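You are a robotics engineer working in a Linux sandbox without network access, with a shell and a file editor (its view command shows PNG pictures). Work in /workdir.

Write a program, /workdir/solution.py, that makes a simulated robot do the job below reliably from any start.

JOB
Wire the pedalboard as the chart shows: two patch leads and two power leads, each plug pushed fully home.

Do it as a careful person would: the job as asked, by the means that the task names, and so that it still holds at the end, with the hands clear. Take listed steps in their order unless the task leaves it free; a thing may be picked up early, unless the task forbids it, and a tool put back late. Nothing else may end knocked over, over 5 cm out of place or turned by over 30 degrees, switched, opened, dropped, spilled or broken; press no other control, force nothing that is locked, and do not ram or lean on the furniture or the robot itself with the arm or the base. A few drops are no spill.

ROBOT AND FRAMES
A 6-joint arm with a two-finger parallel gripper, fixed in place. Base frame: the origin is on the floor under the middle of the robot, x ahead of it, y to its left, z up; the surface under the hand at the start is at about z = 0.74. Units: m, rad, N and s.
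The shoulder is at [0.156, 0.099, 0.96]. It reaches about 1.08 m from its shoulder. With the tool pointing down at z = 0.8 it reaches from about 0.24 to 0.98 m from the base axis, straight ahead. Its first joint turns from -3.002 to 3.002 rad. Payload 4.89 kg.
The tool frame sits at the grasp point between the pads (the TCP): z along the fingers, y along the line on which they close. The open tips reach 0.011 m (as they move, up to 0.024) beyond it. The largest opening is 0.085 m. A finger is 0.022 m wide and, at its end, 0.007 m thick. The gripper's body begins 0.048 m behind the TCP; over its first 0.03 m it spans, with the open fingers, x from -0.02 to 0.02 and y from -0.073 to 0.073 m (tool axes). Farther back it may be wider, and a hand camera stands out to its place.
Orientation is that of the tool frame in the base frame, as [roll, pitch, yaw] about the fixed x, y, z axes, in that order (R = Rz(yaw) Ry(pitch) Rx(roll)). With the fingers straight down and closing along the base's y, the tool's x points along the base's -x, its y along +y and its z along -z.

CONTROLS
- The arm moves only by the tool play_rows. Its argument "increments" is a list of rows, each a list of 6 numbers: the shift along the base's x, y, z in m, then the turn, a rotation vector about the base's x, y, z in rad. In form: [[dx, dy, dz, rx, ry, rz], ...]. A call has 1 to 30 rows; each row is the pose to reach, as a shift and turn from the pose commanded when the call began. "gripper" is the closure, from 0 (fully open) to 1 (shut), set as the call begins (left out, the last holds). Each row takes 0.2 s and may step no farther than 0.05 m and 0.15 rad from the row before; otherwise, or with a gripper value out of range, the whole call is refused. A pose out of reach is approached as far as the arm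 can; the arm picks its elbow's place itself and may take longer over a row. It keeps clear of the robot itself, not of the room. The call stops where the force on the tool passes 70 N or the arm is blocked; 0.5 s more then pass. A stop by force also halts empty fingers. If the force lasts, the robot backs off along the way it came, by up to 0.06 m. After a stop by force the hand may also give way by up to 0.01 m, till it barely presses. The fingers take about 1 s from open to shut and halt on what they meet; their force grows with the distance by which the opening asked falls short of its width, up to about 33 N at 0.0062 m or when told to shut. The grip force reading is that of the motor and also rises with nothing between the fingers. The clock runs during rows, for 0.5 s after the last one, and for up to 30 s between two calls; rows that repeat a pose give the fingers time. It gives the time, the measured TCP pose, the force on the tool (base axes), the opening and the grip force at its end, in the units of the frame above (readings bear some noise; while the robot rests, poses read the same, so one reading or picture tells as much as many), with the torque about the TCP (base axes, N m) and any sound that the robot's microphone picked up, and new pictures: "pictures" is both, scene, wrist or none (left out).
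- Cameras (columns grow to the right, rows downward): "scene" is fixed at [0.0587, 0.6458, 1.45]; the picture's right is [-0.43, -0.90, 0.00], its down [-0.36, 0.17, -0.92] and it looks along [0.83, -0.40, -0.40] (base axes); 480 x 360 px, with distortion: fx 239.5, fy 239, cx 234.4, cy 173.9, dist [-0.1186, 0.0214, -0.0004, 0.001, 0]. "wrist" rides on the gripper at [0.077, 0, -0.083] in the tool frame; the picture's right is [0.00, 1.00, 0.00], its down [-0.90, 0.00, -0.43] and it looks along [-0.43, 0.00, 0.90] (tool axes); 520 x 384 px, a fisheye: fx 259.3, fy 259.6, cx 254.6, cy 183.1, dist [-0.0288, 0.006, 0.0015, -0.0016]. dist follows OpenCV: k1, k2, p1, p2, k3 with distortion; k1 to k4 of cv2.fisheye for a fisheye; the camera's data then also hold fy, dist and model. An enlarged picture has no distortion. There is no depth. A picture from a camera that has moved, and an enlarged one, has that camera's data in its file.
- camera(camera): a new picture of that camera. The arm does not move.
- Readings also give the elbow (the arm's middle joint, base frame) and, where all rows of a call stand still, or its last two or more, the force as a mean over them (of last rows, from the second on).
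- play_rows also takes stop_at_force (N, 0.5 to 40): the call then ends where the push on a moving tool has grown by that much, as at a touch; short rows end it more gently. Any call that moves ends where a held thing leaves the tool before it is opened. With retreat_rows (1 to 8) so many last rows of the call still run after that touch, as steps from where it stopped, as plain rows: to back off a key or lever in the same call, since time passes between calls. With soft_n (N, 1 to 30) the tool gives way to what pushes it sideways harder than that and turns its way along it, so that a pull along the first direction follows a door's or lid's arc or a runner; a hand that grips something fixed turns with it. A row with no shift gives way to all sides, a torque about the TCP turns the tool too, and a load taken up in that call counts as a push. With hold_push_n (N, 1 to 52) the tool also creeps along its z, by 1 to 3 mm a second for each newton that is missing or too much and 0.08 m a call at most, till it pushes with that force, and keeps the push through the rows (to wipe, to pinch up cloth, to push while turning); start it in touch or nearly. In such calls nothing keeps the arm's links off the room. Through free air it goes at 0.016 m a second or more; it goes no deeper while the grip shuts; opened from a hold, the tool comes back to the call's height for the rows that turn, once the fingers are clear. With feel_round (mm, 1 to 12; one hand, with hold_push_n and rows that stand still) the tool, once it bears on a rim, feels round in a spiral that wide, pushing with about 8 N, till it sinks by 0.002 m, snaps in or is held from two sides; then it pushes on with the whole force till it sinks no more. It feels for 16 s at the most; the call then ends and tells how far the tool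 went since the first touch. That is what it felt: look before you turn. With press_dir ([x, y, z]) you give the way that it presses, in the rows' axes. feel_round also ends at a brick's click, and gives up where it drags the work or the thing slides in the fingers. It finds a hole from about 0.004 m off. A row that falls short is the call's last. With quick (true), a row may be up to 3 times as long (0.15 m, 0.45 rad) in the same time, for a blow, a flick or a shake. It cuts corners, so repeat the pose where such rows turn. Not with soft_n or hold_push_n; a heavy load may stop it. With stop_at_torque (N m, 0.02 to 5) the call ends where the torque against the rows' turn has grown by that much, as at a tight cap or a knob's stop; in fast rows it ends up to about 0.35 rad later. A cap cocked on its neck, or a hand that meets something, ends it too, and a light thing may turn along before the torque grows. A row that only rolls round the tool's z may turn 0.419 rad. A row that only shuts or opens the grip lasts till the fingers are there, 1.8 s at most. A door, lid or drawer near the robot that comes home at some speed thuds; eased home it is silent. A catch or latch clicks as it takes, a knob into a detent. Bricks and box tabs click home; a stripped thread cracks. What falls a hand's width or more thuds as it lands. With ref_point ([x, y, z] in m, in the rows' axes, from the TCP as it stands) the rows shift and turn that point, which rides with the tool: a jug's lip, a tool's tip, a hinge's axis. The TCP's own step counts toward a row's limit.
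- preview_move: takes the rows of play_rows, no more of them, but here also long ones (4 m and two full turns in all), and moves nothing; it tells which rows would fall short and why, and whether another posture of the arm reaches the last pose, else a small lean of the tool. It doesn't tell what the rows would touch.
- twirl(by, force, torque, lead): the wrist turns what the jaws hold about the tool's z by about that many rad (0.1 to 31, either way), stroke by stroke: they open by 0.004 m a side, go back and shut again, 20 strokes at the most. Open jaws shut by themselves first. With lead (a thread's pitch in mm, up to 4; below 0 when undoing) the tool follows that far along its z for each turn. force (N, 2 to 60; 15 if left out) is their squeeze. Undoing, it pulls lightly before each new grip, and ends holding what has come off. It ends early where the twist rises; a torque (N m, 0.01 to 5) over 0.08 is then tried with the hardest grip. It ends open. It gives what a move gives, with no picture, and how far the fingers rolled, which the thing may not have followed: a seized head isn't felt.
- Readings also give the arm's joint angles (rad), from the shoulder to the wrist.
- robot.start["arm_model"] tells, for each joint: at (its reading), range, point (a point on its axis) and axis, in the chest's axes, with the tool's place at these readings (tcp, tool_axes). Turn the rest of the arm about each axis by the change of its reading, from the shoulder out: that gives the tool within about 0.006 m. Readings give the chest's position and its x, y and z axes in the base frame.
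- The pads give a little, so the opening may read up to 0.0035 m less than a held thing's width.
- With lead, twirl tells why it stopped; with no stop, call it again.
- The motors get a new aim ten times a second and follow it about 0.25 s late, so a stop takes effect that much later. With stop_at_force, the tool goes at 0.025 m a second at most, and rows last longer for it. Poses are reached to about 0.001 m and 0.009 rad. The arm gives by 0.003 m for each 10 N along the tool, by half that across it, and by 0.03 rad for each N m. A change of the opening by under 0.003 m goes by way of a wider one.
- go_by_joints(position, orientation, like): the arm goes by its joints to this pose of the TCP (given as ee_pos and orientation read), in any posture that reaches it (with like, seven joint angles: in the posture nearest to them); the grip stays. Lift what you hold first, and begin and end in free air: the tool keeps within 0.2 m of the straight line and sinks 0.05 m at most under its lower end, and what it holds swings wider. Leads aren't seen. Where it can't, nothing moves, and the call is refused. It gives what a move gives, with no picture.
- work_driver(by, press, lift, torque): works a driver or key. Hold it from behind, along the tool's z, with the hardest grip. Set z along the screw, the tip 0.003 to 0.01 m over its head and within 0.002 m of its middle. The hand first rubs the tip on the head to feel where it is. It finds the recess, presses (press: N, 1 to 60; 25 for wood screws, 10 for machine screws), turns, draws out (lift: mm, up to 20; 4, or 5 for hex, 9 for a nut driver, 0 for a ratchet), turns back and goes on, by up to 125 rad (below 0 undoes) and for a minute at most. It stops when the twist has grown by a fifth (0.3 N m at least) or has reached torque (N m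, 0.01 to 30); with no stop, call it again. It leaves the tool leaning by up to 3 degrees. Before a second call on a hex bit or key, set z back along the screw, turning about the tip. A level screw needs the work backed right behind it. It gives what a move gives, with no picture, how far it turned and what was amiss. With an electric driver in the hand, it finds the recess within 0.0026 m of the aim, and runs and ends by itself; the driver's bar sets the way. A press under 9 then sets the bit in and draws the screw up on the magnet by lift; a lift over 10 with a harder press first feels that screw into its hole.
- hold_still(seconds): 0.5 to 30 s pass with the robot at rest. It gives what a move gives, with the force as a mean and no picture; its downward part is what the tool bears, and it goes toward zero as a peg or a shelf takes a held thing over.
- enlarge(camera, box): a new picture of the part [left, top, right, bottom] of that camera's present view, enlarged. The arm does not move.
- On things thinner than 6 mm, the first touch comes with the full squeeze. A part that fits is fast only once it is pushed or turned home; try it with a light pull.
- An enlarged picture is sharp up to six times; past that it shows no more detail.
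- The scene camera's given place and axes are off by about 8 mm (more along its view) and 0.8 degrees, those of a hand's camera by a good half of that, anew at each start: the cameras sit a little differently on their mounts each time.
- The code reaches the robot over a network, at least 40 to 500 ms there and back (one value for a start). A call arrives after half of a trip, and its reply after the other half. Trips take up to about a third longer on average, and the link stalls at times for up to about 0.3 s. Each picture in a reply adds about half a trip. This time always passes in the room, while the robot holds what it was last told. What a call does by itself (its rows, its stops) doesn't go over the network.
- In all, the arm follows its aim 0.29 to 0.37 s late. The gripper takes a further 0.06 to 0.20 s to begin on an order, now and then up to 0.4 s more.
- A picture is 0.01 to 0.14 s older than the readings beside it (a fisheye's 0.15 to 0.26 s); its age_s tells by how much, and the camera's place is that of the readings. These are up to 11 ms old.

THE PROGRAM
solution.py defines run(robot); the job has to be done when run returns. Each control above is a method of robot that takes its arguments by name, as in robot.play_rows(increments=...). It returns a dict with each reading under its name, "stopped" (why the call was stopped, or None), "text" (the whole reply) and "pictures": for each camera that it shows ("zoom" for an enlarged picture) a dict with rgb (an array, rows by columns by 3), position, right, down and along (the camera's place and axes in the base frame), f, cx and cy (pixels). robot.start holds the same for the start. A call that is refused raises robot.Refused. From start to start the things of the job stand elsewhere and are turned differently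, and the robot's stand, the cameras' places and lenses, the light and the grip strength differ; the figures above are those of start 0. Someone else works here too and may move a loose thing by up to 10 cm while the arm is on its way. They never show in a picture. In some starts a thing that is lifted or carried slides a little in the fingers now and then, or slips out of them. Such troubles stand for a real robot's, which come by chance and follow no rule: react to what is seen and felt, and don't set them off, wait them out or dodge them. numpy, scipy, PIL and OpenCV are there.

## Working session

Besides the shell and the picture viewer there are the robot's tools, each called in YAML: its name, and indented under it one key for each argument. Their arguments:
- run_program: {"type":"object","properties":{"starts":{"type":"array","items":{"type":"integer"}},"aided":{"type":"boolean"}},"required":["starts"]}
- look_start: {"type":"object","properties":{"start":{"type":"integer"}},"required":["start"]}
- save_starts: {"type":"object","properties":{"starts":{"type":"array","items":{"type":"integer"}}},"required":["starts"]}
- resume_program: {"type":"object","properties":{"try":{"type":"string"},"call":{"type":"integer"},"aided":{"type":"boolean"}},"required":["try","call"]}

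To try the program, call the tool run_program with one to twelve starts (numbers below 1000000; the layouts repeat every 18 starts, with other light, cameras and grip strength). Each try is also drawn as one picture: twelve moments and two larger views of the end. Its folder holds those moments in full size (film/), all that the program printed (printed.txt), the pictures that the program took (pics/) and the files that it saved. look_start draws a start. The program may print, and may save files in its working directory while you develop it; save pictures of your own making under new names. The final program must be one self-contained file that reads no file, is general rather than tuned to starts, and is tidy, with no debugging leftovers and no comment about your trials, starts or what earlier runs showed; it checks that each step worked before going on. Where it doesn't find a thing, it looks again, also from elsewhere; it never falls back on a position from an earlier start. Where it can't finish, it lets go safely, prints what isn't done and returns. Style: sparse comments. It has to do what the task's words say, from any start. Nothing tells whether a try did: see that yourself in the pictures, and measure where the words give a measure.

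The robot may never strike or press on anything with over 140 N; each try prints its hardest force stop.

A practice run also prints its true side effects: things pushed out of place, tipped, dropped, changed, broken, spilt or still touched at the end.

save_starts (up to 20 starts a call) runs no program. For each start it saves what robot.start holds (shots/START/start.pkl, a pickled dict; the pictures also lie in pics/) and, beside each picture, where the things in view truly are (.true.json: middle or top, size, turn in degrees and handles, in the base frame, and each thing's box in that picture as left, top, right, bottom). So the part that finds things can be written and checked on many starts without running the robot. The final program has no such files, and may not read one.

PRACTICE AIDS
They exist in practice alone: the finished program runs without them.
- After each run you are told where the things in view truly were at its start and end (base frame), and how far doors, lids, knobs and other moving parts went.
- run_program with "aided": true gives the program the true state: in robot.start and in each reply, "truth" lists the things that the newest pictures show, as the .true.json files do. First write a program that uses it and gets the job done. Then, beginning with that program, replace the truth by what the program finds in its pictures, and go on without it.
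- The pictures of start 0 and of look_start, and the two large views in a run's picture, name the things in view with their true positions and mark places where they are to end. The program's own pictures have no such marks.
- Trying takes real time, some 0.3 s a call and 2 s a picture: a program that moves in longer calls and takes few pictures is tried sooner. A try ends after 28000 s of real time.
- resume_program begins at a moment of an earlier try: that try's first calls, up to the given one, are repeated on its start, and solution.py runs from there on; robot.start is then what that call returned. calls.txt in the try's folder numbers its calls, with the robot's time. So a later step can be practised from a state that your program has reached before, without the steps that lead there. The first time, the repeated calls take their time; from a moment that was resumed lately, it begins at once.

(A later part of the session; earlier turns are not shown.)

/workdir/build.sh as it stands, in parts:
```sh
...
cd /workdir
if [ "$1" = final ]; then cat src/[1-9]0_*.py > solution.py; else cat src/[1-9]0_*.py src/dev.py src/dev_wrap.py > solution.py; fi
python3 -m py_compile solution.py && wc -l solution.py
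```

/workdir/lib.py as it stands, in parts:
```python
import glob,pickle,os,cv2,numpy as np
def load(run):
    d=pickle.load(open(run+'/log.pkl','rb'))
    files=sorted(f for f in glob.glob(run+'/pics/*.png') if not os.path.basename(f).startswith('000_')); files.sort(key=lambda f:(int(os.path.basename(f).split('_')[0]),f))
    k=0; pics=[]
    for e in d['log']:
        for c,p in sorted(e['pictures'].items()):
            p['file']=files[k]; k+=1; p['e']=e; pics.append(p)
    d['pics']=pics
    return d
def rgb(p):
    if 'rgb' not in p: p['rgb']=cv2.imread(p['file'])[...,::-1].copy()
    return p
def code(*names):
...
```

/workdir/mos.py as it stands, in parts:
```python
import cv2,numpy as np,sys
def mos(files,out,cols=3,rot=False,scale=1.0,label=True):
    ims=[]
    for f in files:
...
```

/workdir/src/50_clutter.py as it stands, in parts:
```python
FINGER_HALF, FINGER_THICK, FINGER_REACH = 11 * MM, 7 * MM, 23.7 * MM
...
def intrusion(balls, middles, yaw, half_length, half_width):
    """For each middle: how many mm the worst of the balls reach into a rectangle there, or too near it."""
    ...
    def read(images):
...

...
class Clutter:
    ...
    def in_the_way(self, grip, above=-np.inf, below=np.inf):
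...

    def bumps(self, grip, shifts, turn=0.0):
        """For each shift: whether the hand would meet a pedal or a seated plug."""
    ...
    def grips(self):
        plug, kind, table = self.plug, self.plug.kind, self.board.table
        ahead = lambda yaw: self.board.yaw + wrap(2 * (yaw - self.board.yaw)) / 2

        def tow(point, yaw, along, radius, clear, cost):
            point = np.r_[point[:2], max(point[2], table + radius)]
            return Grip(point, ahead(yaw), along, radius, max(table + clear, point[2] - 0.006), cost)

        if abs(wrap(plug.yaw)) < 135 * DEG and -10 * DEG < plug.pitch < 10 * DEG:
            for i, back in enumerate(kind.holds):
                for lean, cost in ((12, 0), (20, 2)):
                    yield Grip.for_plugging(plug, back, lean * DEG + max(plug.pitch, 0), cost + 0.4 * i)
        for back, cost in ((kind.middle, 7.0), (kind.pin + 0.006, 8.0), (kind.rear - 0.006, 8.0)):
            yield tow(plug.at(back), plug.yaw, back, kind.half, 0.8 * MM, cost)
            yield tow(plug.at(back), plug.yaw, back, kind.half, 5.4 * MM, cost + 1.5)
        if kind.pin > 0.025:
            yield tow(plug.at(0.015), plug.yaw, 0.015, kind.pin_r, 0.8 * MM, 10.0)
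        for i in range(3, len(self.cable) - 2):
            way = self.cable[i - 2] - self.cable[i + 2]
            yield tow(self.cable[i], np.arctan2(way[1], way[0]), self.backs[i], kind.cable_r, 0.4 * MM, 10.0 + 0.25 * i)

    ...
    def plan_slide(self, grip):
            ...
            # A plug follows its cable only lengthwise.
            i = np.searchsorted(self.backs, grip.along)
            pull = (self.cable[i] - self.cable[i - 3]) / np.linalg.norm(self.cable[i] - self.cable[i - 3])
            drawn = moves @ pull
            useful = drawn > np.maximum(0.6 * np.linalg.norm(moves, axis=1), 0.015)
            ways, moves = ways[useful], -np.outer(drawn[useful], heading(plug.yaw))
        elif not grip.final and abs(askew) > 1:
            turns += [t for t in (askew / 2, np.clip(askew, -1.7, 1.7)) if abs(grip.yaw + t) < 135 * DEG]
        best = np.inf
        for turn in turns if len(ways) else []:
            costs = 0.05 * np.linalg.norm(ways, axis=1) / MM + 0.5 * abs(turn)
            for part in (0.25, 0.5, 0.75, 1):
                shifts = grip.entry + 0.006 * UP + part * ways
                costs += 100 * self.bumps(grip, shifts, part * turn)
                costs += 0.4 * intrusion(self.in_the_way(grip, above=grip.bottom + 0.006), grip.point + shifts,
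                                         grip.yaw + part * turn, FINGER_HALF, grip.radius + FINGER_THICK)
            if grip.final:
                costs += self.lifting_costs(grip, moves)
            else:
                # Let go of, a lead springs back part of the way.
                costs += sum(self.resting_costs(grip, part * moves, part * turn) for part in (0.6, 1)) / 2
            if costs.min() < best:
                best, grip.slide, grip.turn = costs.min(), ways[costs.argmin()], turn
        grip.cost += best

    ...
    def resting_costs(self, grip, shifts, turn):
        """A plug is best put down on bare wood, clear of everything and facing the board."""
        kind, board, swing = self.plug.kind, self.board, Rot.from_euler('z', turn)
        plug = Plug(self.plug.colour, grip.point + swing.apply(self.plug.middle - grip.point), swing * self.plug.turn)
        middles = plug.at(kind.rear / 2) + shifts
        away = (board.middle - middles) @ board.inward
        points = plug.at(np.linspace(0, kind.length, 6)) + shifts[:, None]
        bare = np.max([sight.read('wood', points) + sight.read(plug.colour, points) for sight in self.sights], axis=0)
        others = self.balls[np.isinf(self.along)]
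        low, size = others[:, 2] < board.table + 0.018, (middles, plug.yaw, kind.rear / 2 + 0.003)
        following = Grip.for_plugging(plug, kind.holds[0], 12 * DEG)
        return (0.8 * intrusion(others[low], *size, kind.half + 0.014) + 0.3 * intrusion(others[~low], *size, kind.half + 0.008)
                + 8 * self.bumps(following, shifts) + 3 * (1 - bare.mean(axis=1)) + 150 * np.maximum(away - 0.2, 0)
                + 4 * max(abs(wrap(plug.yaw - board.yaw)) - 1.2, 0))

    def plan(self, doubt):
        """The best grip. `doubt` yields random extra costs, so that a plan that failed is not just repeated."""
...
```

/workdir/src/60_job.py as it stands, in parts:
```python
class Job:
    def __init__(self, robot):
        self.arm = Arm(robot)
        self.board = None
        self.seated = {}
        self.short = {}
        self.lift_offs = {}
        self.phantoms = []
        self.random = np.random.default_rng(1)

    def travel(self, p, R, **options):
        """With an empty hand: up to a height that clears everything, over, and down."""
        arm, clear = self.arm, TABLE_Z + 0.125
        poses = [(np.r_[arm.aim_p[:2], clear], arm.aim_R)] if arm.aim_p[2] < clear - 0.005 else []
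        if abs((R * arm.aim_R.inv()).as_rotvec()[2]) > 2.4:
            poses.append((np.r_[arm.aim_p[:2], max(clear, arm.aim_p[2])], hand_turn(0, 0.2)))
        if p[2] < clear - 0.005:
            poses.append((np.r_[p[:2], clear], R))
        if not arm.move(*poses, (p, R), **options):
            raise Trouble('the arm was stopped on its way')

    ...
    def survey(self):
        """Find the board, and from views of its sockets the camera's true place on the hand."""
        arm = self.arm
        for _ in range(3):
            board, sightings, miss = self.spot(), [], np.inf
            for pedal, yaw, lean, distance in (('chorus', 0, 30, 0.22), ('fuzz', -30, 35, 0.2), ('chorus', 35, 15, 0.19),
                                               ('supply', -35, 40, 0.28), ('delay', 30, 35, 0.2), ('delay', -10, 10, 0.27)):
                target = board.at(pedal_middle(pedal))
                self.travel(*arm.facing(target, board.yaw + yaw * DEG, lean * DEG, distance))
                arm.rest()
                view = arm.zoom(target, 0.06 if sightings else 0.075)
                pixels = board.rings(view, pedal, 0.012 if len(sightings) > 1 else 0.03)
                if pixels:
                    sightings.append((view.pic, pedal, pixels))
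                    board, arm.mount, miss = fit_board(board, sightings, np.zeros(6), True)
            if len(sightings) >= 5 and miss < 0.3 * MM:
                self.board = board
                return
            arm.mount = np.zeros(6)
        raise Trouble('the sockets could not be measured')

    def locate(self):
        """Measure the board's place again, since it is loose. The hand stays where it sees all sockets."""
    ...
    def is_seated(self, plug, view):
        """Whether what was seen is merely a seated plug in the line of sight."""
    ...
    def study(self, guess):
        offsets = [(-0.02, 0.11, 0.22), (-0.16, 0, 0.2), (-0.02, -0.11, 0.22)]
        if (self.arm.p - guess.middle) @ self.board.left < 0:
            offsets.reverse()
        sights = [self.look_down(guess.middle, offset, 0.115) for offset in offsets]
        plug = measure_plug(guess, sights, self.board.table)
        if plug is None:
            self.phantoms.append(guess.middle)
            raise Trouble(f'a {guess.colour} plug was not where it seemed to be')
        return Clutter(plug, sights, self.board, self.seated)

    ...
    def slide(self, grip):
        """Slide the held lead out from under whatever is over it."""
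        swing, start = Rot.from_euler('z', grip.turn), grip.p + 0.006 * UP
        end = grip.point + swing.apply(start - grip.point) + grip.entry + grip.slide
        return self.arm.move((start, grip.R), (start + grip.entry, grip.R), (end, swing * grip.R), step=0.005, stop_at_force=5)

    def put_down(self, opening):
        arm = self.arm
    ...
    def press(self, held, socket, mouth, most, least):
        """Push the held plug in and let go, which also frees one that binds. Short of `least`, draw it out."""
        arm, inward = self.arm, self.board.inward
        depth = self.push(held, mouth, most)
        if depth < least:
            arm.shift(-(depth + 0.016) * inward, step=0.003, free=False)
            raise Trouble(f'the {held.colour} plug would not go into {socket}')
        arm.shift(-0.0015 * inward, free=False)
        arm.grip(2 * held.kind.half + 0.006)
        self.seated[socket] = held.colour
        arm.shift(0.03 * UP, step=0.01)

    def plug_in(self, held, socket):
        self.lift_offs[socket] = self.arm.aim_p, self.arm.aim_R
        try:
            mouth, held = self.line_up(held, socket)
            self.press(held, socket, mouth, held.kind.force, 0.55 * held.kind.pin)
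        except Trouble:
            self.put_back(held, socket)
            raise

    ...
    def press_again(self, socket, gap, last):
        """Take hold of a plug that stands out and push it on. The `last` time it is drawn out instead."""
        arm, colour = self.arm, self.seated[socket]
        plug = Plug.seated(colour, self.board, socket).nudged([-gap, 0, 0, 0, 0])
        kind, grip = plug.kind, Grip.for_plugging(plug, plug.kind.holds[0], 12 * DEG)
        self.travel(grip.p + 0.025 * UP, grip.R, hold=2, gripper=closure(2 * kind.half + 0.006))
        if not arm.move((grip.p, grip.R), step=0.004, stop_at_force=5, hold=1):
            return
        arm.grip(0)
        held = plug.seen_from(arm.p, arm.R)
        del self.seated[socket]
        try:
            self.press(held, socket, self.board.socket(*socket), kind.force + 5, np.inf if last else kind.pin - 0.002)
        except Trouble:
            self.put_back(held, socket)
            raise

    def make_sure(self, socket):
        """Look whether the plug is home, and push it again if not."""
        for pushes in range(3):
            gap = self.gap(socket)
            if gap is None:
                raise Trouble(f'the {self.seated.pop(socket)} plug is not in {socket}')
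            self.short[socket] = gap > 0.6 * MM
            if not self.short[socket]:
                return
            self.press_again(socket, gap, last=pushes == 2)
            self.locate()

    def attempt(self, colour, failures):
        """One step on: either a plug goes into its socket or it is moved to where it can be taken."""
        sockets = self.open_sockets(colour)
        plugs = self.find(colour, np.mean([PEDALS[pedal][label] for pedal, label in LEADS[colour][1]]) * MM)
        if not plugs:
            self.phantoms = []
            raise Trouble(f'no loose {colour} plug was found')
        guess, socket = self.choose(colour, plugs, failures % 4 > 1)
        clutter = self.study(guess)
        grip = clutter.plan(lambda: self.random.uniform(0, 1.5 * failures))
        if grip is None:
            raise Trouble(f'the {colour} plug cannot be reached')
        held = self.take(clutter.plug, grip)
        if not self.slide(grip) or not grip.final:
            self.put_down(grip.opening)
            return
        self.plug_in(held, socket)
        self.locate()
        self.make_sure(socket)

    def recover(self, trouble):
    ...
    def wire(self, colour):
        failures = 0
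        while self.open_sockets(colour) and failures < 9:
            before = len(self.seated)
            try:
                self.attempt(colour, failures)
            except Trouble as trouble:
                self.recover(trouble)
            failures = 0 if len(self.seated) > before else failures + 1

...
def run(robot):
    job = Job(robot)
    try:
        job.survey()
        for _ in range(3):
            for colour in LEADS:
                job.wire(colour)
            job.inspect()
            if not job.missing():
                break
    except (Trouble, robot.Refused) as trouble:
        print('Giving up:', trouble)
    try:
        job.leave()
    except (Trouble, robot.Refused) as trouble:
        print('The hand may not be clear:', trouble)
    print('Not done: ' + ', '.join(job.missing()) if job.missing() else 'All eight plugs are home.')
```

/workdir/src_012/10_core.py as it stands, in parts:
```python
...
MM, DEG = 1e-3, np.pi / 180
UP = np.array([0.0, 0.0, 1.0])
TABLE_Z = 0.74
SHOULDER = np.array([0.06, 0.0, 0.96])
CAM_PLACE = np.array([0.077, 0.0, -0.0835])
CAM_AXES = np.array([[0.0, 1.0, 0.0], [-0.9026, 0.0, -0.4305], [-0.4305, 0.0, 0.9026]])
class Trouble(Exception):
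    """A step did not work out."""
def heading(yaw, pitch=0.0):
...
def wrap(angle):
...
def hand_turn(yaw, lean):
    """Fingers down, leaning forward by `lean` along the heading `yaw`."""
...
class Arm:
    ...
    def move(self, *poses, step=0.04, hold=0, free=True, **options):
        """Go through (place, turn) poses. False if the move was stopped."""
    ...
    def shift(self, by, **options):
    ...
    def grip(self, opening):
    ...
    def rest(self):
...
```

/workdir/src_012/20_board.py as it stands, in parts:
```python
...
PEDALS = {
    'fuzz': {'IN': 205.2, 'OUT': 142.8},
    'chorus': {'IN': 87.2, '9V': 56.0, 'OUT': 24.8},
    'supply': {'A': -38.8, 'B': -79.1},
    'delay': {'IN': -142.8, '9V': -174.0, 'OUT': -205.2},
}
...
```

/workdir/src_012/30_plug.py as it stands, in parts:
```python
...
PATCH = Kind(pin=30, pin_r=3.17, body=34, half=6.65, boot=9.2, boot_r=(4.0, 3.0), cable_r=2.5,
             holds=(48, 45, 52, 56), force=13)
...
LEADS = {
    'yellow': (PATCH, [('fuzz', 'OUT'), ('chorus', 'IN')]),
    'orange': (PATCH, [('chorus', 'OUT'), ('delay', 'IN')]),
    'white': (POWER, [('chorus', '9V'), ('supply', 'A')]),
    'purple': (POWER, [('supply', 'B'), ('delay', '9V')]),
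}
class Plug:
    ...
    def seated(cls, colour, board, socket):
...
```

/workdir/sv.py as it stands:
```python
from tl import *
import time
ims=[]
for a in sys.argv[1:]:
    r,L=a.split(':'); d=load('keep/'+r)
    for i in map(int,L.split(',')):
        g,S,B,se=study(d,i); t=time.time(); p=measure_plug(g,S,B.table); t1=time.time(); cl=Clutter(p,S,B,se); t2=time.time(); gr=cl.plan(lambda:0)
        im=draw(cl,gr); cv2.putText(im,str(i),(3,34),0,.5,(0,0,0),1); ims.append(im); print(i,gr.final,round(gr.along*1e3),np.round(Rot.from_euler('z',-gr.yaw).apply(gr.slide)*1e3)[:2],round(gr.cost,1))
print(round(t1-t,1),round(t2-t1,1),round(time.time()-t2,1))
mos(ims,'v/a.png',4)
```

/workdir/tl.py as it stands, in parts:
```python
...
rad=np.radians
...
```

View /workdir/v/a.png

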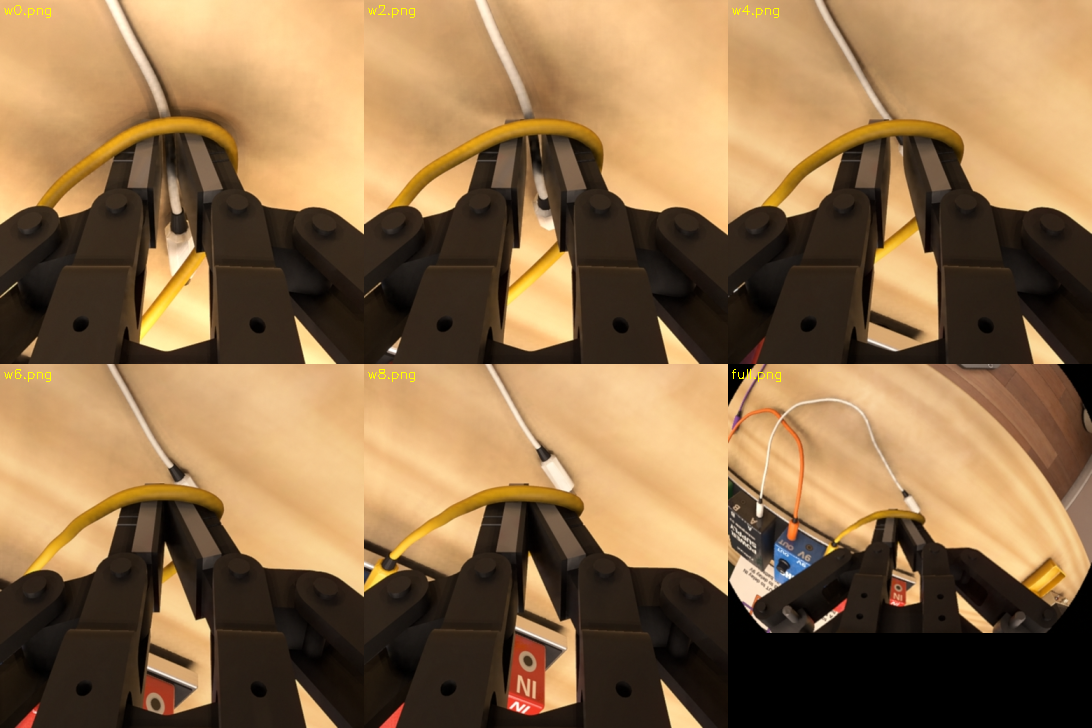

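View /workdir/runs/014_start21/film.png

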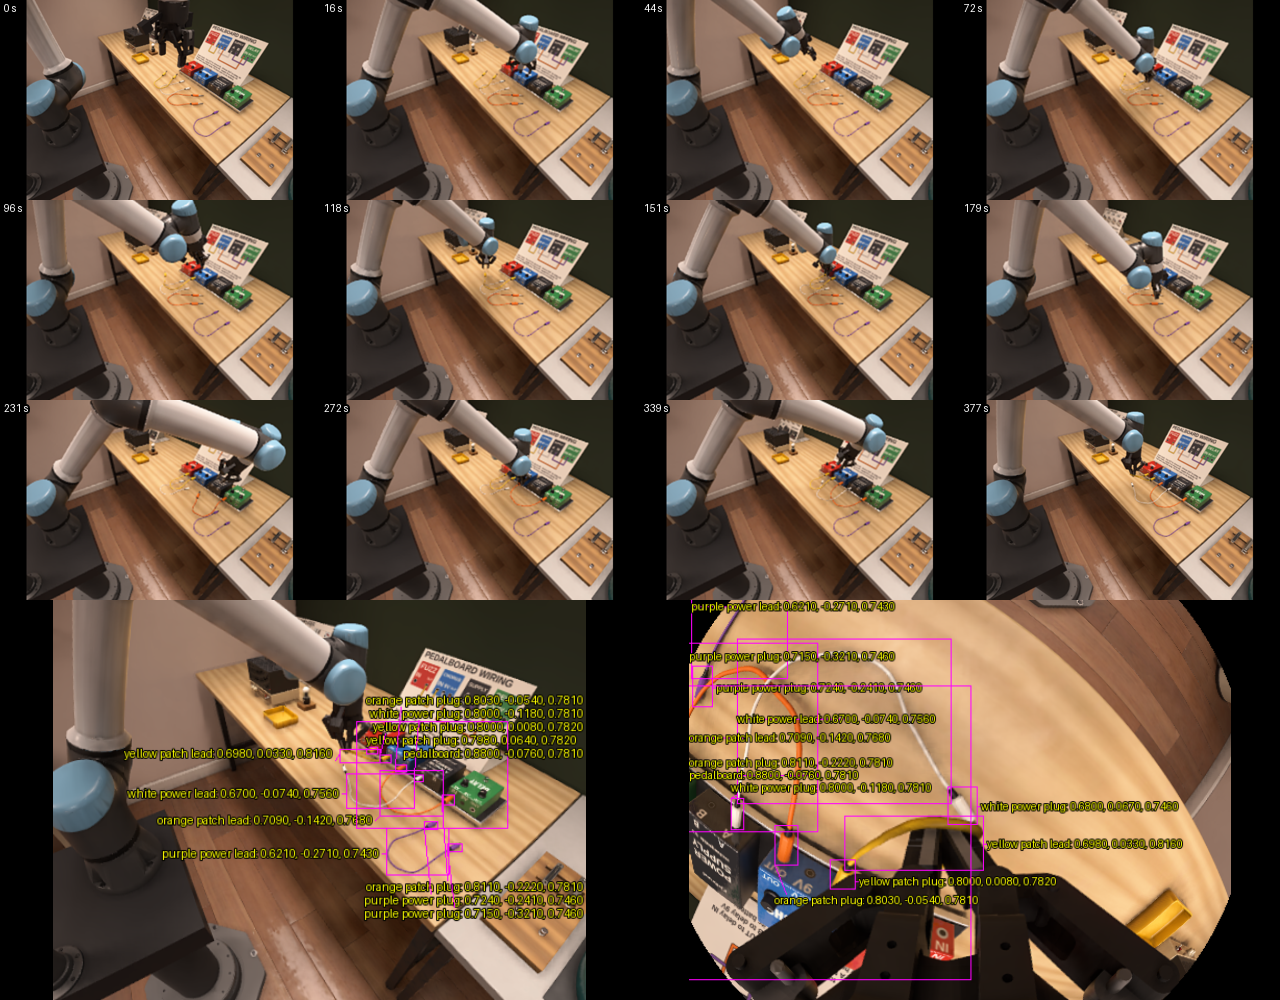

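```bash
cd /workdir; grep -n -A24 'STUDY pic74' keep/013_start12/trace.txt | cut -c1-190; grep -n -A24 'STUDY pic65' keep/013_start15/trace.txt | cut -c1-190;  grep -n -A12 'STUDY pic56' keep/013_start15/trace.txt | cut -c1-190; python3 - <<'E'
from lib import *
from mos import mos
a=load('keep/013_start12'); b=load('keep/013_start15')
mos([a['pics'][i]['file'] for i in (77,78,86)]+[b['pics'][i]['file'] for i in (68,80,81)],'v/a.png',3,scale=0.8)
E
```

```text
330:STUDY pic74 white(l102 d96 z8.6 yaw33 pit-10 s0.0) err[-2.2, -0.1, 0.4] 0.7 tilt80 like 1.49 trace 20 balls 978
331-PLAN FINAL along28 lean12 bottom4.8 entry[0.0, 0.0] slide[0.0, 0.0] turn0 cost2.6
332-  #272 play12 ['travel', 'take'] {'gripper': 0.7745882352941177} t614.9 p[0.7577, 0.1175, 0.8206] F[-0.01, 0.12, -0.42] w0.019  
333-  #273 enlarge pic77 ['take', 'g']
334-  #274 play10 ['take', 'g'] {'stop_at_force': 7} t619.0 p[0.7583, 0.1177, 0.7819] F[-0.16, 0.13, -0.22] w0.019  
335-  #275 play6 ['take', 'g'] {'stop_at_force': 4} t621.3 p[0.7576, 0.1176, 0.7704] F[-0.4, -0.2, -0.4] w0.019  
336-  #276 play3 ['grip', 'take'] {'gripper': 1.0} t623.4 p[0.7576, 0.1176, 0.7704] F[0.0, -0.08, 0.08] w0.0112  
337-TAKE 0.0112
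338-  #277 play4 ['slide', 'g'] {'stop_at_force': 5} t625.3 p[0.7584, 0.1183, 0.7763] F[-0.2, -0.01, 0.01] w0.0112  
339-  #278 play9 ['carry', 'g'] {'stop_at_force': 5} t631.9 p[0.8088, 0.074, 0.8019] F[-0.1, -0.8, 0.2] w0.0112  
340-  #279 play4 ['line_up', 'g']  t633.8 p[0.8087, 0.074, 0.8019] F[-0.23, -0.22, -0.15] w0.0112  
341-  #280 enlarge pic78 ['line_up', 'g']
342-!! TROUBLE line_up the socket ('chorus', '9V') was not seen before the plug #280
343-  #281 play9 ['carry', 'g'] {'stop_at_force': 5} t641.1 p[0.7577, 0.1185, 0.7759] F[0.3, -0.4, 0.0] w0.0112  
344-  #282 play3 ['put_down', 'g'] {'stop_at_force': 3} t642.9 p[0.758, 0.1175, 0.7703] F[1.4, 0.3, 0.6] w0.0112 stopped in row 3: the force on the tool changed by as much as was asked; the 
345-  #283 play3 ['grip', 'put_down'] {'gripper': 0.7745882352941177} t644.9 p[0.758, 0.1176, 0.7703] F[-0.07, 0.28, 0.01] w0.0189  
346-  #284 play8 ['travel', 'locate']  t647.5 p[0.7618, 0.0212, 0.9605] F[0.4, -0.8, -0.9] w0.0189  
347-  #285 hold0 ['locate', 'g'] {'seconds': 0.5} t649.0 p[0.7619, 0.0213, 0.9605] F[-0.3, -0.14, 0.08] w0.0189  
348-  #286 enlarge pic79 ['locate', 'g']
349-  #287 enlarge pic80 ['locate', 'g']
350-locate [-6.6, -2.9, 0.0] 1.5
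351-  #288 play7 ['travel', 'look_down']  t653.9 p[0.7406, 0.0153, 0.985] F[-0.63, 0.1, -0.09] w0.0189  
352-  #289 enlarge pic81 ['look_down', 'find']
353-FIND pic81 white(l110 d84 z5.6 yaw32 pit0 s1.6)
354-  #290 play7 ['travel', 'look_down']  t657.8 p[0.8245, 0.0507, 0.8905] F[0.51, 0.45, -0.24] w0.0189  
294:STUDY pic65 white(l74 d142 z8.5 yaw42 pit-8 s0.0) err[-1.4, -0.0, 0.5] -1.3 tilt81 like 1.53 trace 21 balls 1003
295-PLAN FINAL along28 lean12 bottom4.6 entry[0.0, 0.0] slide[0.0, 0.0] turn0 cost1.0
296-  #243 play13 ['travel', 'take'] {'gripper': 0.7745882352941177} t464.9 p[0.6594, -0.0143, 0.8211] F[0.05, -0.05, -0.3] w0.0194  
297-  #244 enlarge pic68 ['take', 'g']
298-  #245 play10 ['take', 'g'] {'stop_at_force': 7} t468.2 p[0.6615, -0.014, 0.7825] F[-0.4, -0.08, -0.09] w0.0194  
299-  #246 play6 ['take', 'g'] {'stop_at_force': 4} t470.3 p[0.6612, -0.0138, 0.7701] F[0.1, 0.3, -0.7] w0.0194  
300-  #247 play3 ['grip', 'take'] {'gripper': 1.0} t472.1 p[0.6612, -0.0138, 0.7701] F[0.11, -0.01, -0.04] w0.0112  
301-TAKE 0.0112
302-  #248 play4 ['slide', 'g'] {'stop_at_force': 5} t473.8 p[0.6611, -0.0136, 0.7763] F[0.03, 0.4, -0.22] w0.0112  
303-  #249 play10 ['carry', 'g'] {'stop_at_force': 5} t480.1 p[0.7418, -0.0206, 0.8228] F[-1.5, -1.1, -0.1] w0.0112 stopped in row 10: the force on the tool changed by as much as was asked; 
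304-!! TROUBLE line_up the white plug was held back or slipped out #249
305-  #250 play10 ['carry', 'g'] {'stop_at_force': 5} t486.5 p[0.6628, -0.0145, 0.7769] F[-0.3, -0.2, -0.3] w0.0112  
306-  #251 play3 ['put_down', 'g'] {'stop_at_force': 3} t488.2 p[0.6625, -0.0144, 0.7692] F[1.6, 0.9, 0.8] w0.0112 stopped in row 3: the force on the tool changed by as much as was asked; th
307-  #252 play3 ['grip', 'put_down'] {'gripper': 0.7745882352941177} t490.0 p[0.6625, -0.0143, 0.7692] F[-0.14, -0.13, 0.03] w0.0192  
308-  #253 play9 ['travel', 'locate']  t492.6 p[0.7186, -0.078, 0.9611] F[0.5, -0.5, 0.3] w0.0192  
309-  #254 hold0 ['locate', 'g'] {'seconds': 0.5} t493.8 p[0.7185, -0.0779, 0.9615] F[0.17, 0.15, -0.05] w0.0192  
310-  #255 enlarge pic69 ['locate', 'g']
311-  #256 enlarge pic70 ['locate', 'g']
312-  #257 enlarge pic71 ['locate', 'g']
313-  #258 enlarge pic72 ['locate', 'g']
314-  #259 play6 ['travel', 'spot']  t498.2 p[0.6796, -0.0007, 1.0613] F[-0.36, -0.04, -0.11] w0.0192  
315-  #260 camera pic73 ['spot', 'locate']
316-  #261 play4 ['travel', 'locate']  t500.1 p[0.7016, -0.1061, 0.9604] F[-0.1, -0.8, 0.9] w0.0192  
317-  #262 hold0 ['locate', 'g'] {'seconds': 0.5} t501.3 p[0.7016, -0.1058, 0.9606] F[-0.03, -0.05, -0.12] w0.0192  
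318-  #263 enlarge pic74 ['locate', 'g']
254:STUDY pic56 white(l152 d23 z5.6 yaw28 pit0 s0.0) err[-2.0, -0.4, -0.2] 0.6 tilt90 like 0.97 trace 18 balls 487
255-PLAN TOW along99 lean0 bottom2.5 entry[0.0, 0.0] slide[-80.0, -4.0] turn0 cost20.9
256-  #212 play10 ['travel', 'take'] {'gripper': 0.8588235294117648} t397.1 p[0.7166, 0.0396, 0.8181] F[0.05, 0.04, 0.0] w0.0116  
257-  #213 play11 ['take', 'g'] {'stop_at_force': 7} t400.1 p[0.7151, 0.0394, 0.7788] F[0.0, 0.01, -0.01] w0.0116  
258-  #214 play6 ['take', 'g'] {'stop_at_force': 4} t402.2 p[0.7147, 0.0385, 0.7661] F[0.1, 0.4, -0.2] w0.0116  
259-  #215 play3 ['grip', 'take'] {'gripper': 1.0} t404.0 p[0.7147, 0.0385, 0.7661] F[0.01, -0.02, -0.2] w0.0025  
260-TAKE 0.0025
261-  #216 play19 ['slide', 'g'] {'stop_at_force': 5} t408.6 p[0.6554, 0.0012, 0.7743] F[3.1, 0.9, 1.0] w0.0025 stopped in row 19: the force on the tool changed by as much as was asked; the 
262-!! slide stopped
263-  #217 play3 ['put_down', 'g'] {'stop_at_force': 3} t410.0 p[0.6564, 0.0021, 0.7648] F[5.5, 1.3, 0.8] w0.0025  
264-  #218 play3 ['grip', 'put_down'] {'gripper': 0.8588235294117648} t412.5 p[0.658, 0.0022, 0.7659] F[1.94, 0.64, 0.47] w0.0118  
265-  #219 play10 ['travel', 'look_down']  t415.3 p[0.7043, -0.0788, 0.9845] F[-0.12, -0.06, 0.35] w0.0118  
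266-  #220 enlarge pic59 ['look_down', 'find']
```

View /workdir/v/a.png

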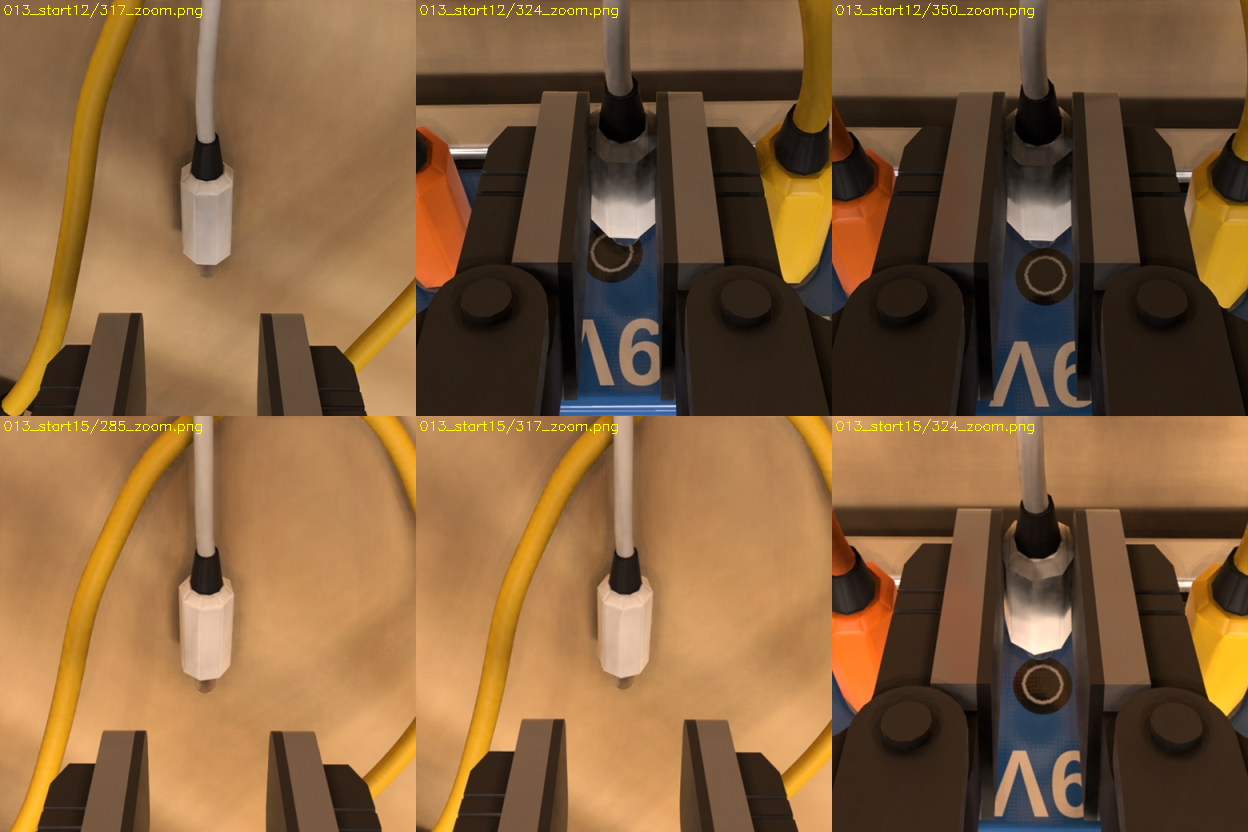

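```bash
cd /workdir; cat > g1.py <<'E'
from tl import *
import re,sys
rows=[]
for r in sorted(sum([glob.glob(p) for p in sys.argv[1:]],[])):
    d=load(r); out=[]
    G=[(int(m[1]),eval(m[2]),m[3]) for m in re.finditer(r"GAP pic(\d+) (\(.*\)) (\S+)",open(r+'/trace.txt').read())]
    for i,s,g in G:
        T=d['pics'][i]['e'].get('truth') or []
        B=[t for t in T if t['name']=='pedalboard']
        if not B or g=='None': continue
        B=B[0]; yaw=rad(B['yaw']+90); c=[c for c in LEADS if s in LEADS[c][1]][0]; k=LEADS[c][0]
        P=[t for t in T if t['name'].startswith(c) and 'plug' in t['name']]
        L=heading(yaw+np.pi/2)
        if not P: continue
        p=min(P,key=lambda t:abs((np.array(t['centre'])-B['centre'])@L-PEDALS[s[0]][s[1]]*MM)+abs(t['centre'][2]-.781))
        rows.append((r,i,c,k is PATCH,float(g),(np.array(B['centre'])-p['centre'])@heading(yaw)*1e3,p['tilt'],wrap(rad(p['yaw']-B['yaw']))/DEG))
print(B,p)
for patch in (True,False):
    R=[x for x in rows if x[3]==patch]; a=np.array([x[4:6] for x in R]); med=np.median(a[:,1])
    print(patch,len(R),'true',np.percentile(a[:,1],[0,5,50,95,100]).round(1),'gap',np.percentile(a[:,0],[0,5,50,95,100]).round(1))
    for x in R:
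        if x[5]-med>0.7 or x[4]>0.35: print('  ',x[0],x[1],x[2],x[4],round(x[5]-med,1),x[6],round(x[7]))
E
python3 g1.py 'keep/013_*' 'keep/012_*'
```

```text
{'name': 'pedalboard', 'centre': [0.977, 0.028, 0.781], 'size': [0.48, 0.142, 0.083], 'yaw': -89.0, 'tilt': 0, 'foot_top_z': [0.74, 0.823]} {'name': 'purple power plug', 'centre': [0.898, -0.147, 0.781], 'size': [0.011, 0.011, 0.045], 'yaw': -89.0, 'tilt': 91, 'foot_top_z': [0.775, 0.787]}
True 128 true [73.5 74.5 75.6 76.6 77.5] gap [-0.9 -0.8 -0.3  0.1  0.4]
   keep/012_start1 84 yellow -0.1 1.4 90 0
   keep/012_start3 44 orange -0.3 1.0 90 0
   keep/012_start3 97 yellow 0.0 0.9 90 1
   keep/012_start3 98 yellow -0.2 0.9 90 0
   keep/012_start4 26 yellow -0.6 0.9 90 0
   keep/012_start4 87 yellow 0.0 0.9 90 1
   keep/012_start4 88 yellow -0.1 1.9 90 0
   keep/012_start4 90 orange -0.1 0.8 90 1
   keep/012_start9 49 orange -0.5 0.9 90 0
   keep/012_start9 95 orange -0.2 0.9 90 -1
   keep/013_start10 26 yellow -0.6 0.9 90 0
   keep/013_start11 44 orange -0.5 0.9 90 0
   keep/013_start11 88 orange -0.2 0.9 90 -1
   keep/013_start12 35 orange -0.5 1.1 90 0
   keep/013_start12 114 yellow 0.4 -1.1 90 0
   keep/013_start12 116 orange -0.1 0.9 90 -1
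   keep/013_start14 35 orange -0.8 1.1 90 0
   keep/013_start14 86 orange -0.2 1.1 90 -1
   keep/013_start15 26 yellow -0.6 1.0 90 0
   keep/013_start15 114 yellow 0.4 0.4 90 0
   keep/013_start15 116 orange 0.0 1.4 90 -1
   keep/013_start17 89 yellow 0.0 1.1 90 1
   keep/013_start17 90 yellow -0.2 1.0 90 0
   keep/013_start17 91 orange -0.2 0.8 90 1
   keep/013_start2 41 orange -0.5 0.9 90 0
   keep/013_start2 100 orange -0.2 0.9 90 -1
   keep/013_start21 26 yellow -0.7 0.9 90 0
   keep/013_start21 44 orange -0.9 1.0 90 1
   keep/013_start7 49 orange -0.3 0.9 90 0
   keep/013_start7 100 orange -0.2 0.9 90 0
False 132 true [80.8 81.  82.  83.  83.9] gap [-0.9 -0.5 -0.1  0.2  1.1]
   keep/012_start3 76 white -0.4 1.0 89 0
   keep/012_start3 102 white -0.3 1.0 89 0
   keep/012_start4 92 white -0.2 1.0 89 0
   keep/013_start11 82 purple -0.2 0.9 89 0
   keep/013_start11 92 purple -0.2 0.9 89 0
   keep/013_start12 98 purple -0.1 1.0 90 0
   keep/013_start12 120 purple 0.0 1.0 90 0
   keep/013_start14 81 purple -0.1 1.0 90 0
   keep/013_start14 91 purple -0.1 1.0 90 0
   keep/013_start15 87 white 1.1 0.5 92 -1
   keep/013_start15 90 white 0.7 -0.5 91 -1
   keep/013_start15 102 purple -0.4 0.9 89 0
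   keep/013_start15 120 purple -0.1 0.9 90 0
   keep/013_start2 95 purple -0.3 1.2 89 0
   keep/013_start2 105 purple -0.4 1.2 89 0
   keep/013_start21 110 purple -0.2 0.9 90 0
   keep/013_start21 117 white 1.0 -0.2 92 0
   keep/013_start21 120 white 0.4 0.8 91 0
   keep/013_start21 122 purple -0.1 1.1 90 0
   keep/013_start21 123 purple -0.2 1.8 90 0
   keep/013_start7 91 purple 1.0 1.0 92 0
```

```bash
cd /workdir; cp -r src src_013; python3 - <<'E'
import re
def sub(f, a, b):
    s=open(f).read(); assert s.count(a)==1,(f,a,s.count(a)); open(f,'w').write(s.replace(a,b))
J='src/60_job.py'; C='src/50_clutter.py'
sub(J,'''        self.board = None
        self.seated = {}
        self.short = {}
''','''        self.mishaps = Trouble, robot.Refused
        self.board = None
        self.seated = {}
        self.short = {}
        self.pushes = {}
''')
sub(J,'''    def travel(self, p, R, **options):
        """With an empty hand: up to a height that clears everything, over, and down."""
        arm, clear = self.arm, TABLE_Z + 0.125
        poses = [(np.r_[arm.aim_p[:2], clear], arm.aim_R)] if arm.aim_p[2] < clear - 0.005 else []
        if abs((R * arm.aim_R.inv()).as_rotvec()[2]) > 2.4:
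            poses.append((np.r_[arm.aim_p[:2], max(clear, arm.aim_p[2])], hand_turn(0, 0.2)))
        if p[2] < clear - 0.005:
            poses.append((np.r_[p[:2], clear], R))
''','''    def give_way(self):
        """Slacken a cable that pulls at the fingers, since it would cling to the pads and drag the board."""
        arm = self.arm
        for _ in range(4):
            pull = arm.force * [1, 1, 0]
            if np.linalg.norm(pull) < 1.2:
                return
            arm.shift(0.008 * pull / np.linalg.norm(pull), stop_at_force=6, hold=3, free=False)

    def rise(self):
        arm = self.arm
        for _ in range(12):
            if arm.aim_p[2] > CLEAR_Z - 0.005:
                return
            arm.shift(min(0.034, CLEAR_Z - arm.aim_p[2]) * UP, stop_at_force=3, hold=3, free=False)
            self.give_way()
        raise Trouble('the hand is caught')

    def travel(self, p, R, **options):
        """With an empty hand: up to a height that clears everything, over, and down."""
        arm, poses = self.arm, []
        self.rise()
        if abs((R * arm.aim_R.inv()).as_rotvec()[2]) > 2.4:
            poses.append((arm.aim_p, hand_turn(0, 0.2)))
        if p[2] < CLEAR_Z - 0.005:
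            poses.append((np.r_[p[:2], CLEAR_Z], R))
''')
sub('src/10_core.py','TABLE_Z = 0.74\n','TABLE_Z = 0.74\nCLEAR_Z = TABLE_Z + 0.125\n')
sub(J,'''        if plug is None:
            self.phantoms''','''        if plug is None or all(self.is_seated(plug, sight.view) for sight in sights):
            self.phantoms''')
sub(J,'''        return self.arm.move((start, grip.R), (start + grip.entry, grip.R), (end, swing * grip.R), step=0.005, stop_at_force=5)
''','''        return self.arm.move((start, grip.R), (start + grip.entry, grip.R), (end, swing * grip.R),
                             step=0.005, stop_at_force=3.5)
''')
sub(J,'''        arm = self.arm
        lowest = ''','''        arm = self.arm
        arm.rest()
        self.give_way()
        lowest = ''')
sub(J,'''        self.seated[socket] = held.colour
        arm.shift(0.03 * UP, step=0.01)
''','''        self.seated[socket] = held.colour
''')
sub(J,'''        self.lift_offs[socket] = self.arm.aim_p, self.arm.aim_R
''','''        self.lift_offs[socket], self.pushes[socket] = (self.arm.aim_p, self.arm.aim_R), 0
''')
sub(J,'''        for pushes in range(3):
            gap = self.gap(socket)
            if gap is None:
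                raise Trouble(f'the {self.seated.pop(socket)} plug is not in {socket}')
            self.short[socket] = gap > 0.6 * MM
            if not self.short[socket]:
                return
            self.press_again(socket, gap, last=pushes == 2)
            self.locate()
''','''        for again in range(3):
            gap = self.gap(socket)
            if gap is None:
                raise Trouble(f'the {self.seated.pop(socket)} plug is not in {socket}')
            # A plug that two hard pushes left within the eye's error of its home is at its stop.
            self.short[socket] = gap > (0.6 if self.pushes[socket] < 2 else 1.3) * MM
            if not self.short[socket]:
                return
            self.press_again(socket, gap, last=again == 2)
            self.locate()
''')
sub(J,'''        del self.seated[socket]
        try:''','''        del self.seated[socket]
        self.pushes[socket] += 1
        try:''')
sub(J,'''        if not self.slide(grip) or not grip.final:
            self.put_down(grip.opening)
            return
        self.plug_in(held, socket)
        self.locate()
        self.make_sure(socket)
''','''        if self.slide(grip) and grip.final:
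            self.plug_in(held, socket)
        else:
            self.put_down(grip.opening)
        self.locate()
        if socket in self.seated:
            self.make_sure(socket)
''')
s=open(J).read()
s=s.replace('            except Trouble as trouble:\n                self.recover','            except self.mishaps as trouble:\n                self.recover').replace('except (Trouble, robot.Refused) as','except job.mishaps as')
open(J,'w').write(s)
sub(C,'''-10 * DEG < plug.pitch < 10 * DEG:''','''-18 * DEG < plug.pitch < 10 * DEG:''')
sub(C,'''lean * DEG + max(plug.pitch, 0), cost''','''lean * DEG + max(plug.pitch, plug.pitch / 2), cost''')
sub(C,'''            costs = 0.05 * np.linalg.norm(ways, axis=1) / MM + 0.5 * abs(turn)
            for part in (0.25, 0.5, 0.75, 1):
                shifts = grip.entry + 0.006 * UP + part * ways
                costs += 100 * self.bumps(grip, shifts, part * turn)
                costs += 0.4 * intrusion(self.in_the_way(grip, above=grip.bottom + 0.006), grip.point + shifts,
                                         grip.yaw + part * turn, FINGER_HALF, grip.radius + FINGER_THICK)
''','''            lengths = np.linalg.norm(ways, axis=1) / MM
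            costs, met = 0.05 * lengths + 0.5 * abs(turn), 0.0
            for part in (0.2, 0.4, 0.6, 0.8, 1):
                shifts = grip.entry + 0.006 * UP + part * ways
                # A hanging cable, once met, is pushed along for the rest of the way.
                met = np.maximum(met, intrusion(hanging, grip.point + shifts, grip.yaw + part * turn,
                                                FINGER_HALF, grip.radius + FINGER_THICK))
                costs += 100 * self.bumps(grip, shifts, part * turn) + met * (0.15 + 0.002 * lengths)
''')
sub(C,'''        best = np.inf
        for turn in turns''','''        best, hanging = np.inf, self.in_the_way(grip, above=grip.bottom + 0.006)
        for turn in turns''')
E
cat sa.py; python3 sv.py 013_start21:55,77 013_start15:56,60 013_start12:56,60,64,100 013_start2:62,66,9,70
```

```text
# all studies of runs: recompute and draw those that are not plain FINAL
from tl import *
import sys,os
ims=[]; only=os.environ.get('ALL')
for r in sys.argv[1:]:
    d=load('keep/'+r); out=[]
    for e in d['extra']:
        if e[0]!='study': continue
        i=e[1]; g,S,B,se=study(d,i); p=measure_plug(g,S,B.table)
        if p is None: out.append(f'{i}:None'); continue
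        cl=Clutter(p,S,B,se); gr=cl.plan(lambda:0)
        out.append(f"{i}{p.colour[0]}:{('F' if gr.final else 'T')+str(round(gr.cost)) if gr else '-'}")
        if only or not gr or gr.cost>2.5:
            im=draw(cl,gr,R=0.06); cv2.putText(im,f'{r[9:]}:{i}',(3,34),0,.5,(0,0,0),1); ims.append(im)
    print(r,*out)
for k in range(0,len(ims),20): mos(ims[k:k+20],f'v/a{k//20}.png',5)
print(len(ims))
55 False 64 [-46.  20.] 15.1
77 False 66 [-50.  -5.] 17.8
56 False 99 [-18.  -9.] 23.9
60 True 24 [0. 0.] 1.0
56 False 115 [-8. -6.] 22.7
60 False 80 [-69. -13.] 18.2
64 True 24 [0. 0.] 0.0
100 False 76 [-70.   4.] 18.3
62 False 110 [-57. -19.] 21.9
66 False 77 [-54.  27.] 15.6
9 False 47 [11. 28.] 10.0
70 True 24 [0. 0.] 0.0
2.8 1.6 0.2
```

View /workdir/v/a.png

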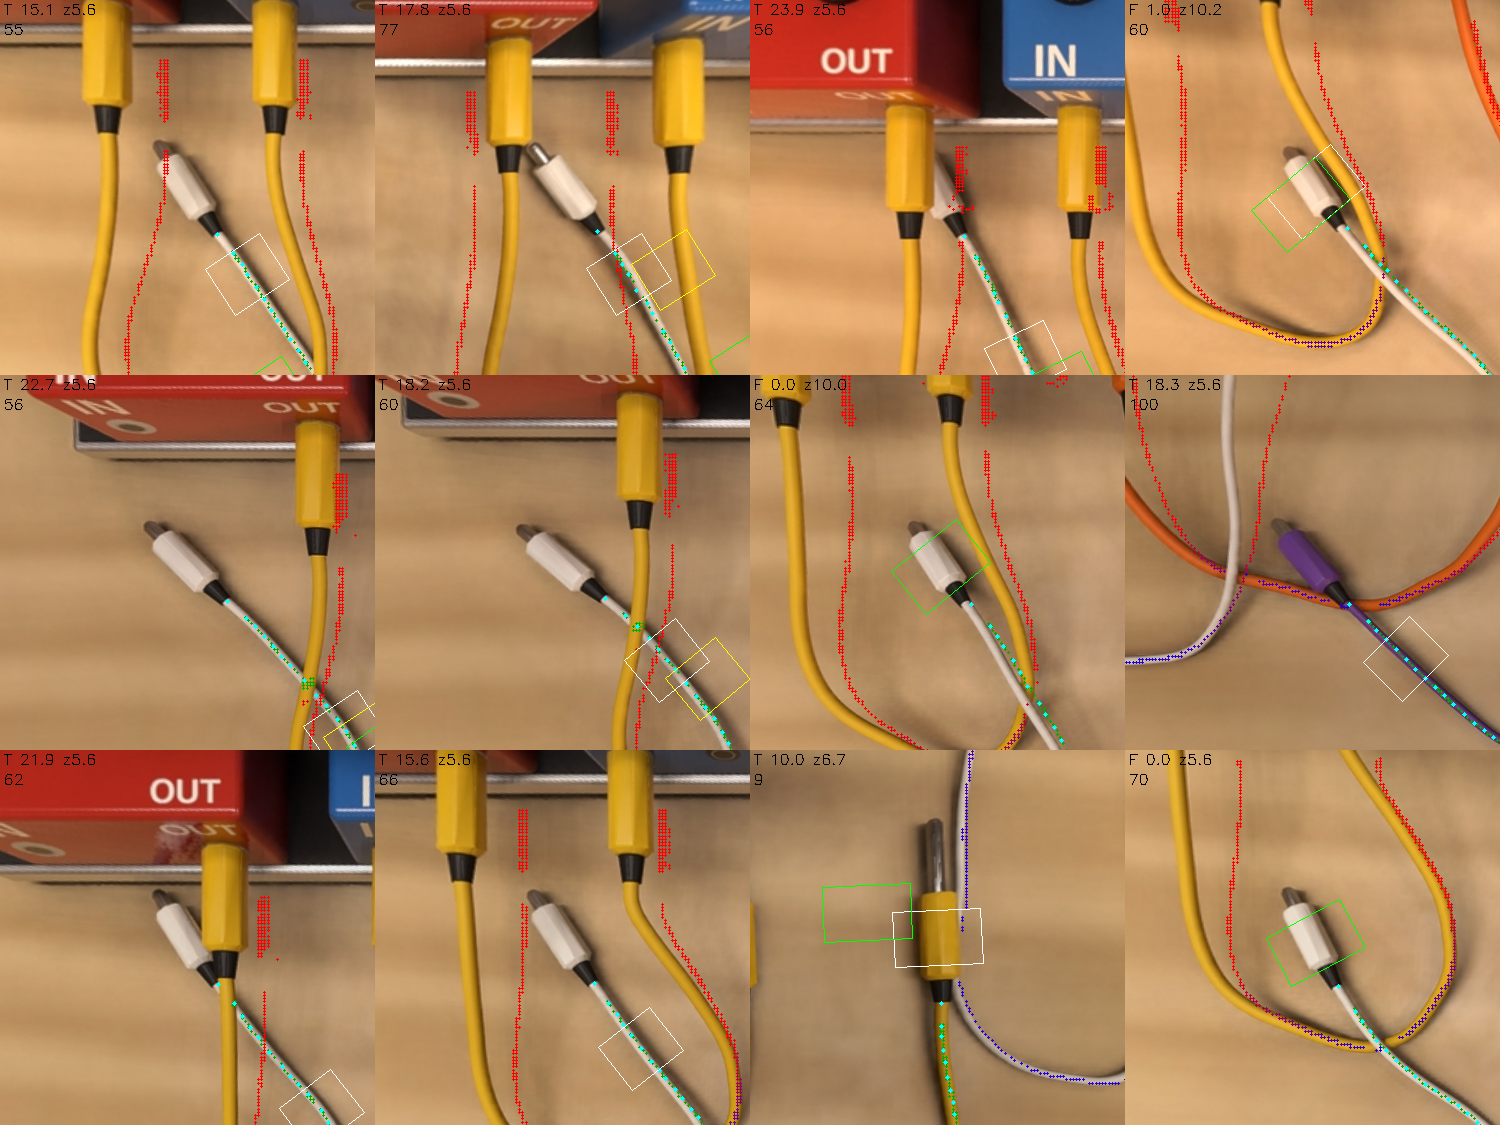

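```bash
cd /workdir; python3 - <<'E'
def sub(f, a, b):
    s=open(f).read(); assert s.count(a)==1,(f,a,s.count(a)); open(f,'w').write(s.replace(a,b))
J='src/60_job.py'; C='src/50_clutter.py'
sub(C,'''        return (0.8 * intrusion(others[low], *size, kind.half + 0.014) + 0.3 * intrusion(others[~low], *size, kind.half + 0.008)
                + 8 * self.bumps(following, shifts) + 3 * (1 - bare.mean(axis=1)) + 150 * np.maximum(away - 0.2, 0)
                + 4 * max(abs(wrap(plug.yaw - board.yaw)) - 1.2, 0))
''','''        return (0.8 * intrusion(others[low], *size, kind.half + 0.014)
                + 0.3 * intrusion(others[~low], *size, kind.half + 0.008)
                + 6 * self.bumps(following, shifts) + 3 * (1 - bare.mean(axis=1))
                + 150 * np.abs(away - np.clip(away, 0.07, 0.2)) + 4 * max(abs(wrap(plug.yaw - board.yaw)) - 1.2, 0))
''')
sub(J,'''        for _ in range(4):
            pull''','''        for _ in range(5):
            pull''')
sub(J,'arm.shift(0.008 * pull / np.linalg.norm(pull), stop_at_force=6, hold=3, free=False)','arm.shift(0.006 * pull / np.linalg.norm(pull), step=0.003, stop_at_force=6, hold=3, free=False)')
sub('src/dev.py','> 1100','> 1500')
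E
python3 sv.py 013_start21:55,77 013_start15:56 013_start12:56,60,100 013_start2:62,66,9; ./build.sh dev
```

```text
55 False 64 [-46.  20.] 15.1
77 False 66 [-50.  -5.] 17.9
56 False 99 [-59.  54.] 26.1
56 False 115 [-33. -50.] 23.9
60 False 80 [-69. -13.] 18.2
100 False 76 [-70.   4.] 18.3
62 False 110 [-57. -19.] 22.8
66 False 77 [-54.  27.] 15.6
9 False 47 [11. 28.] 10.0
4.3 1.9 0.2
1282 solution.py
```

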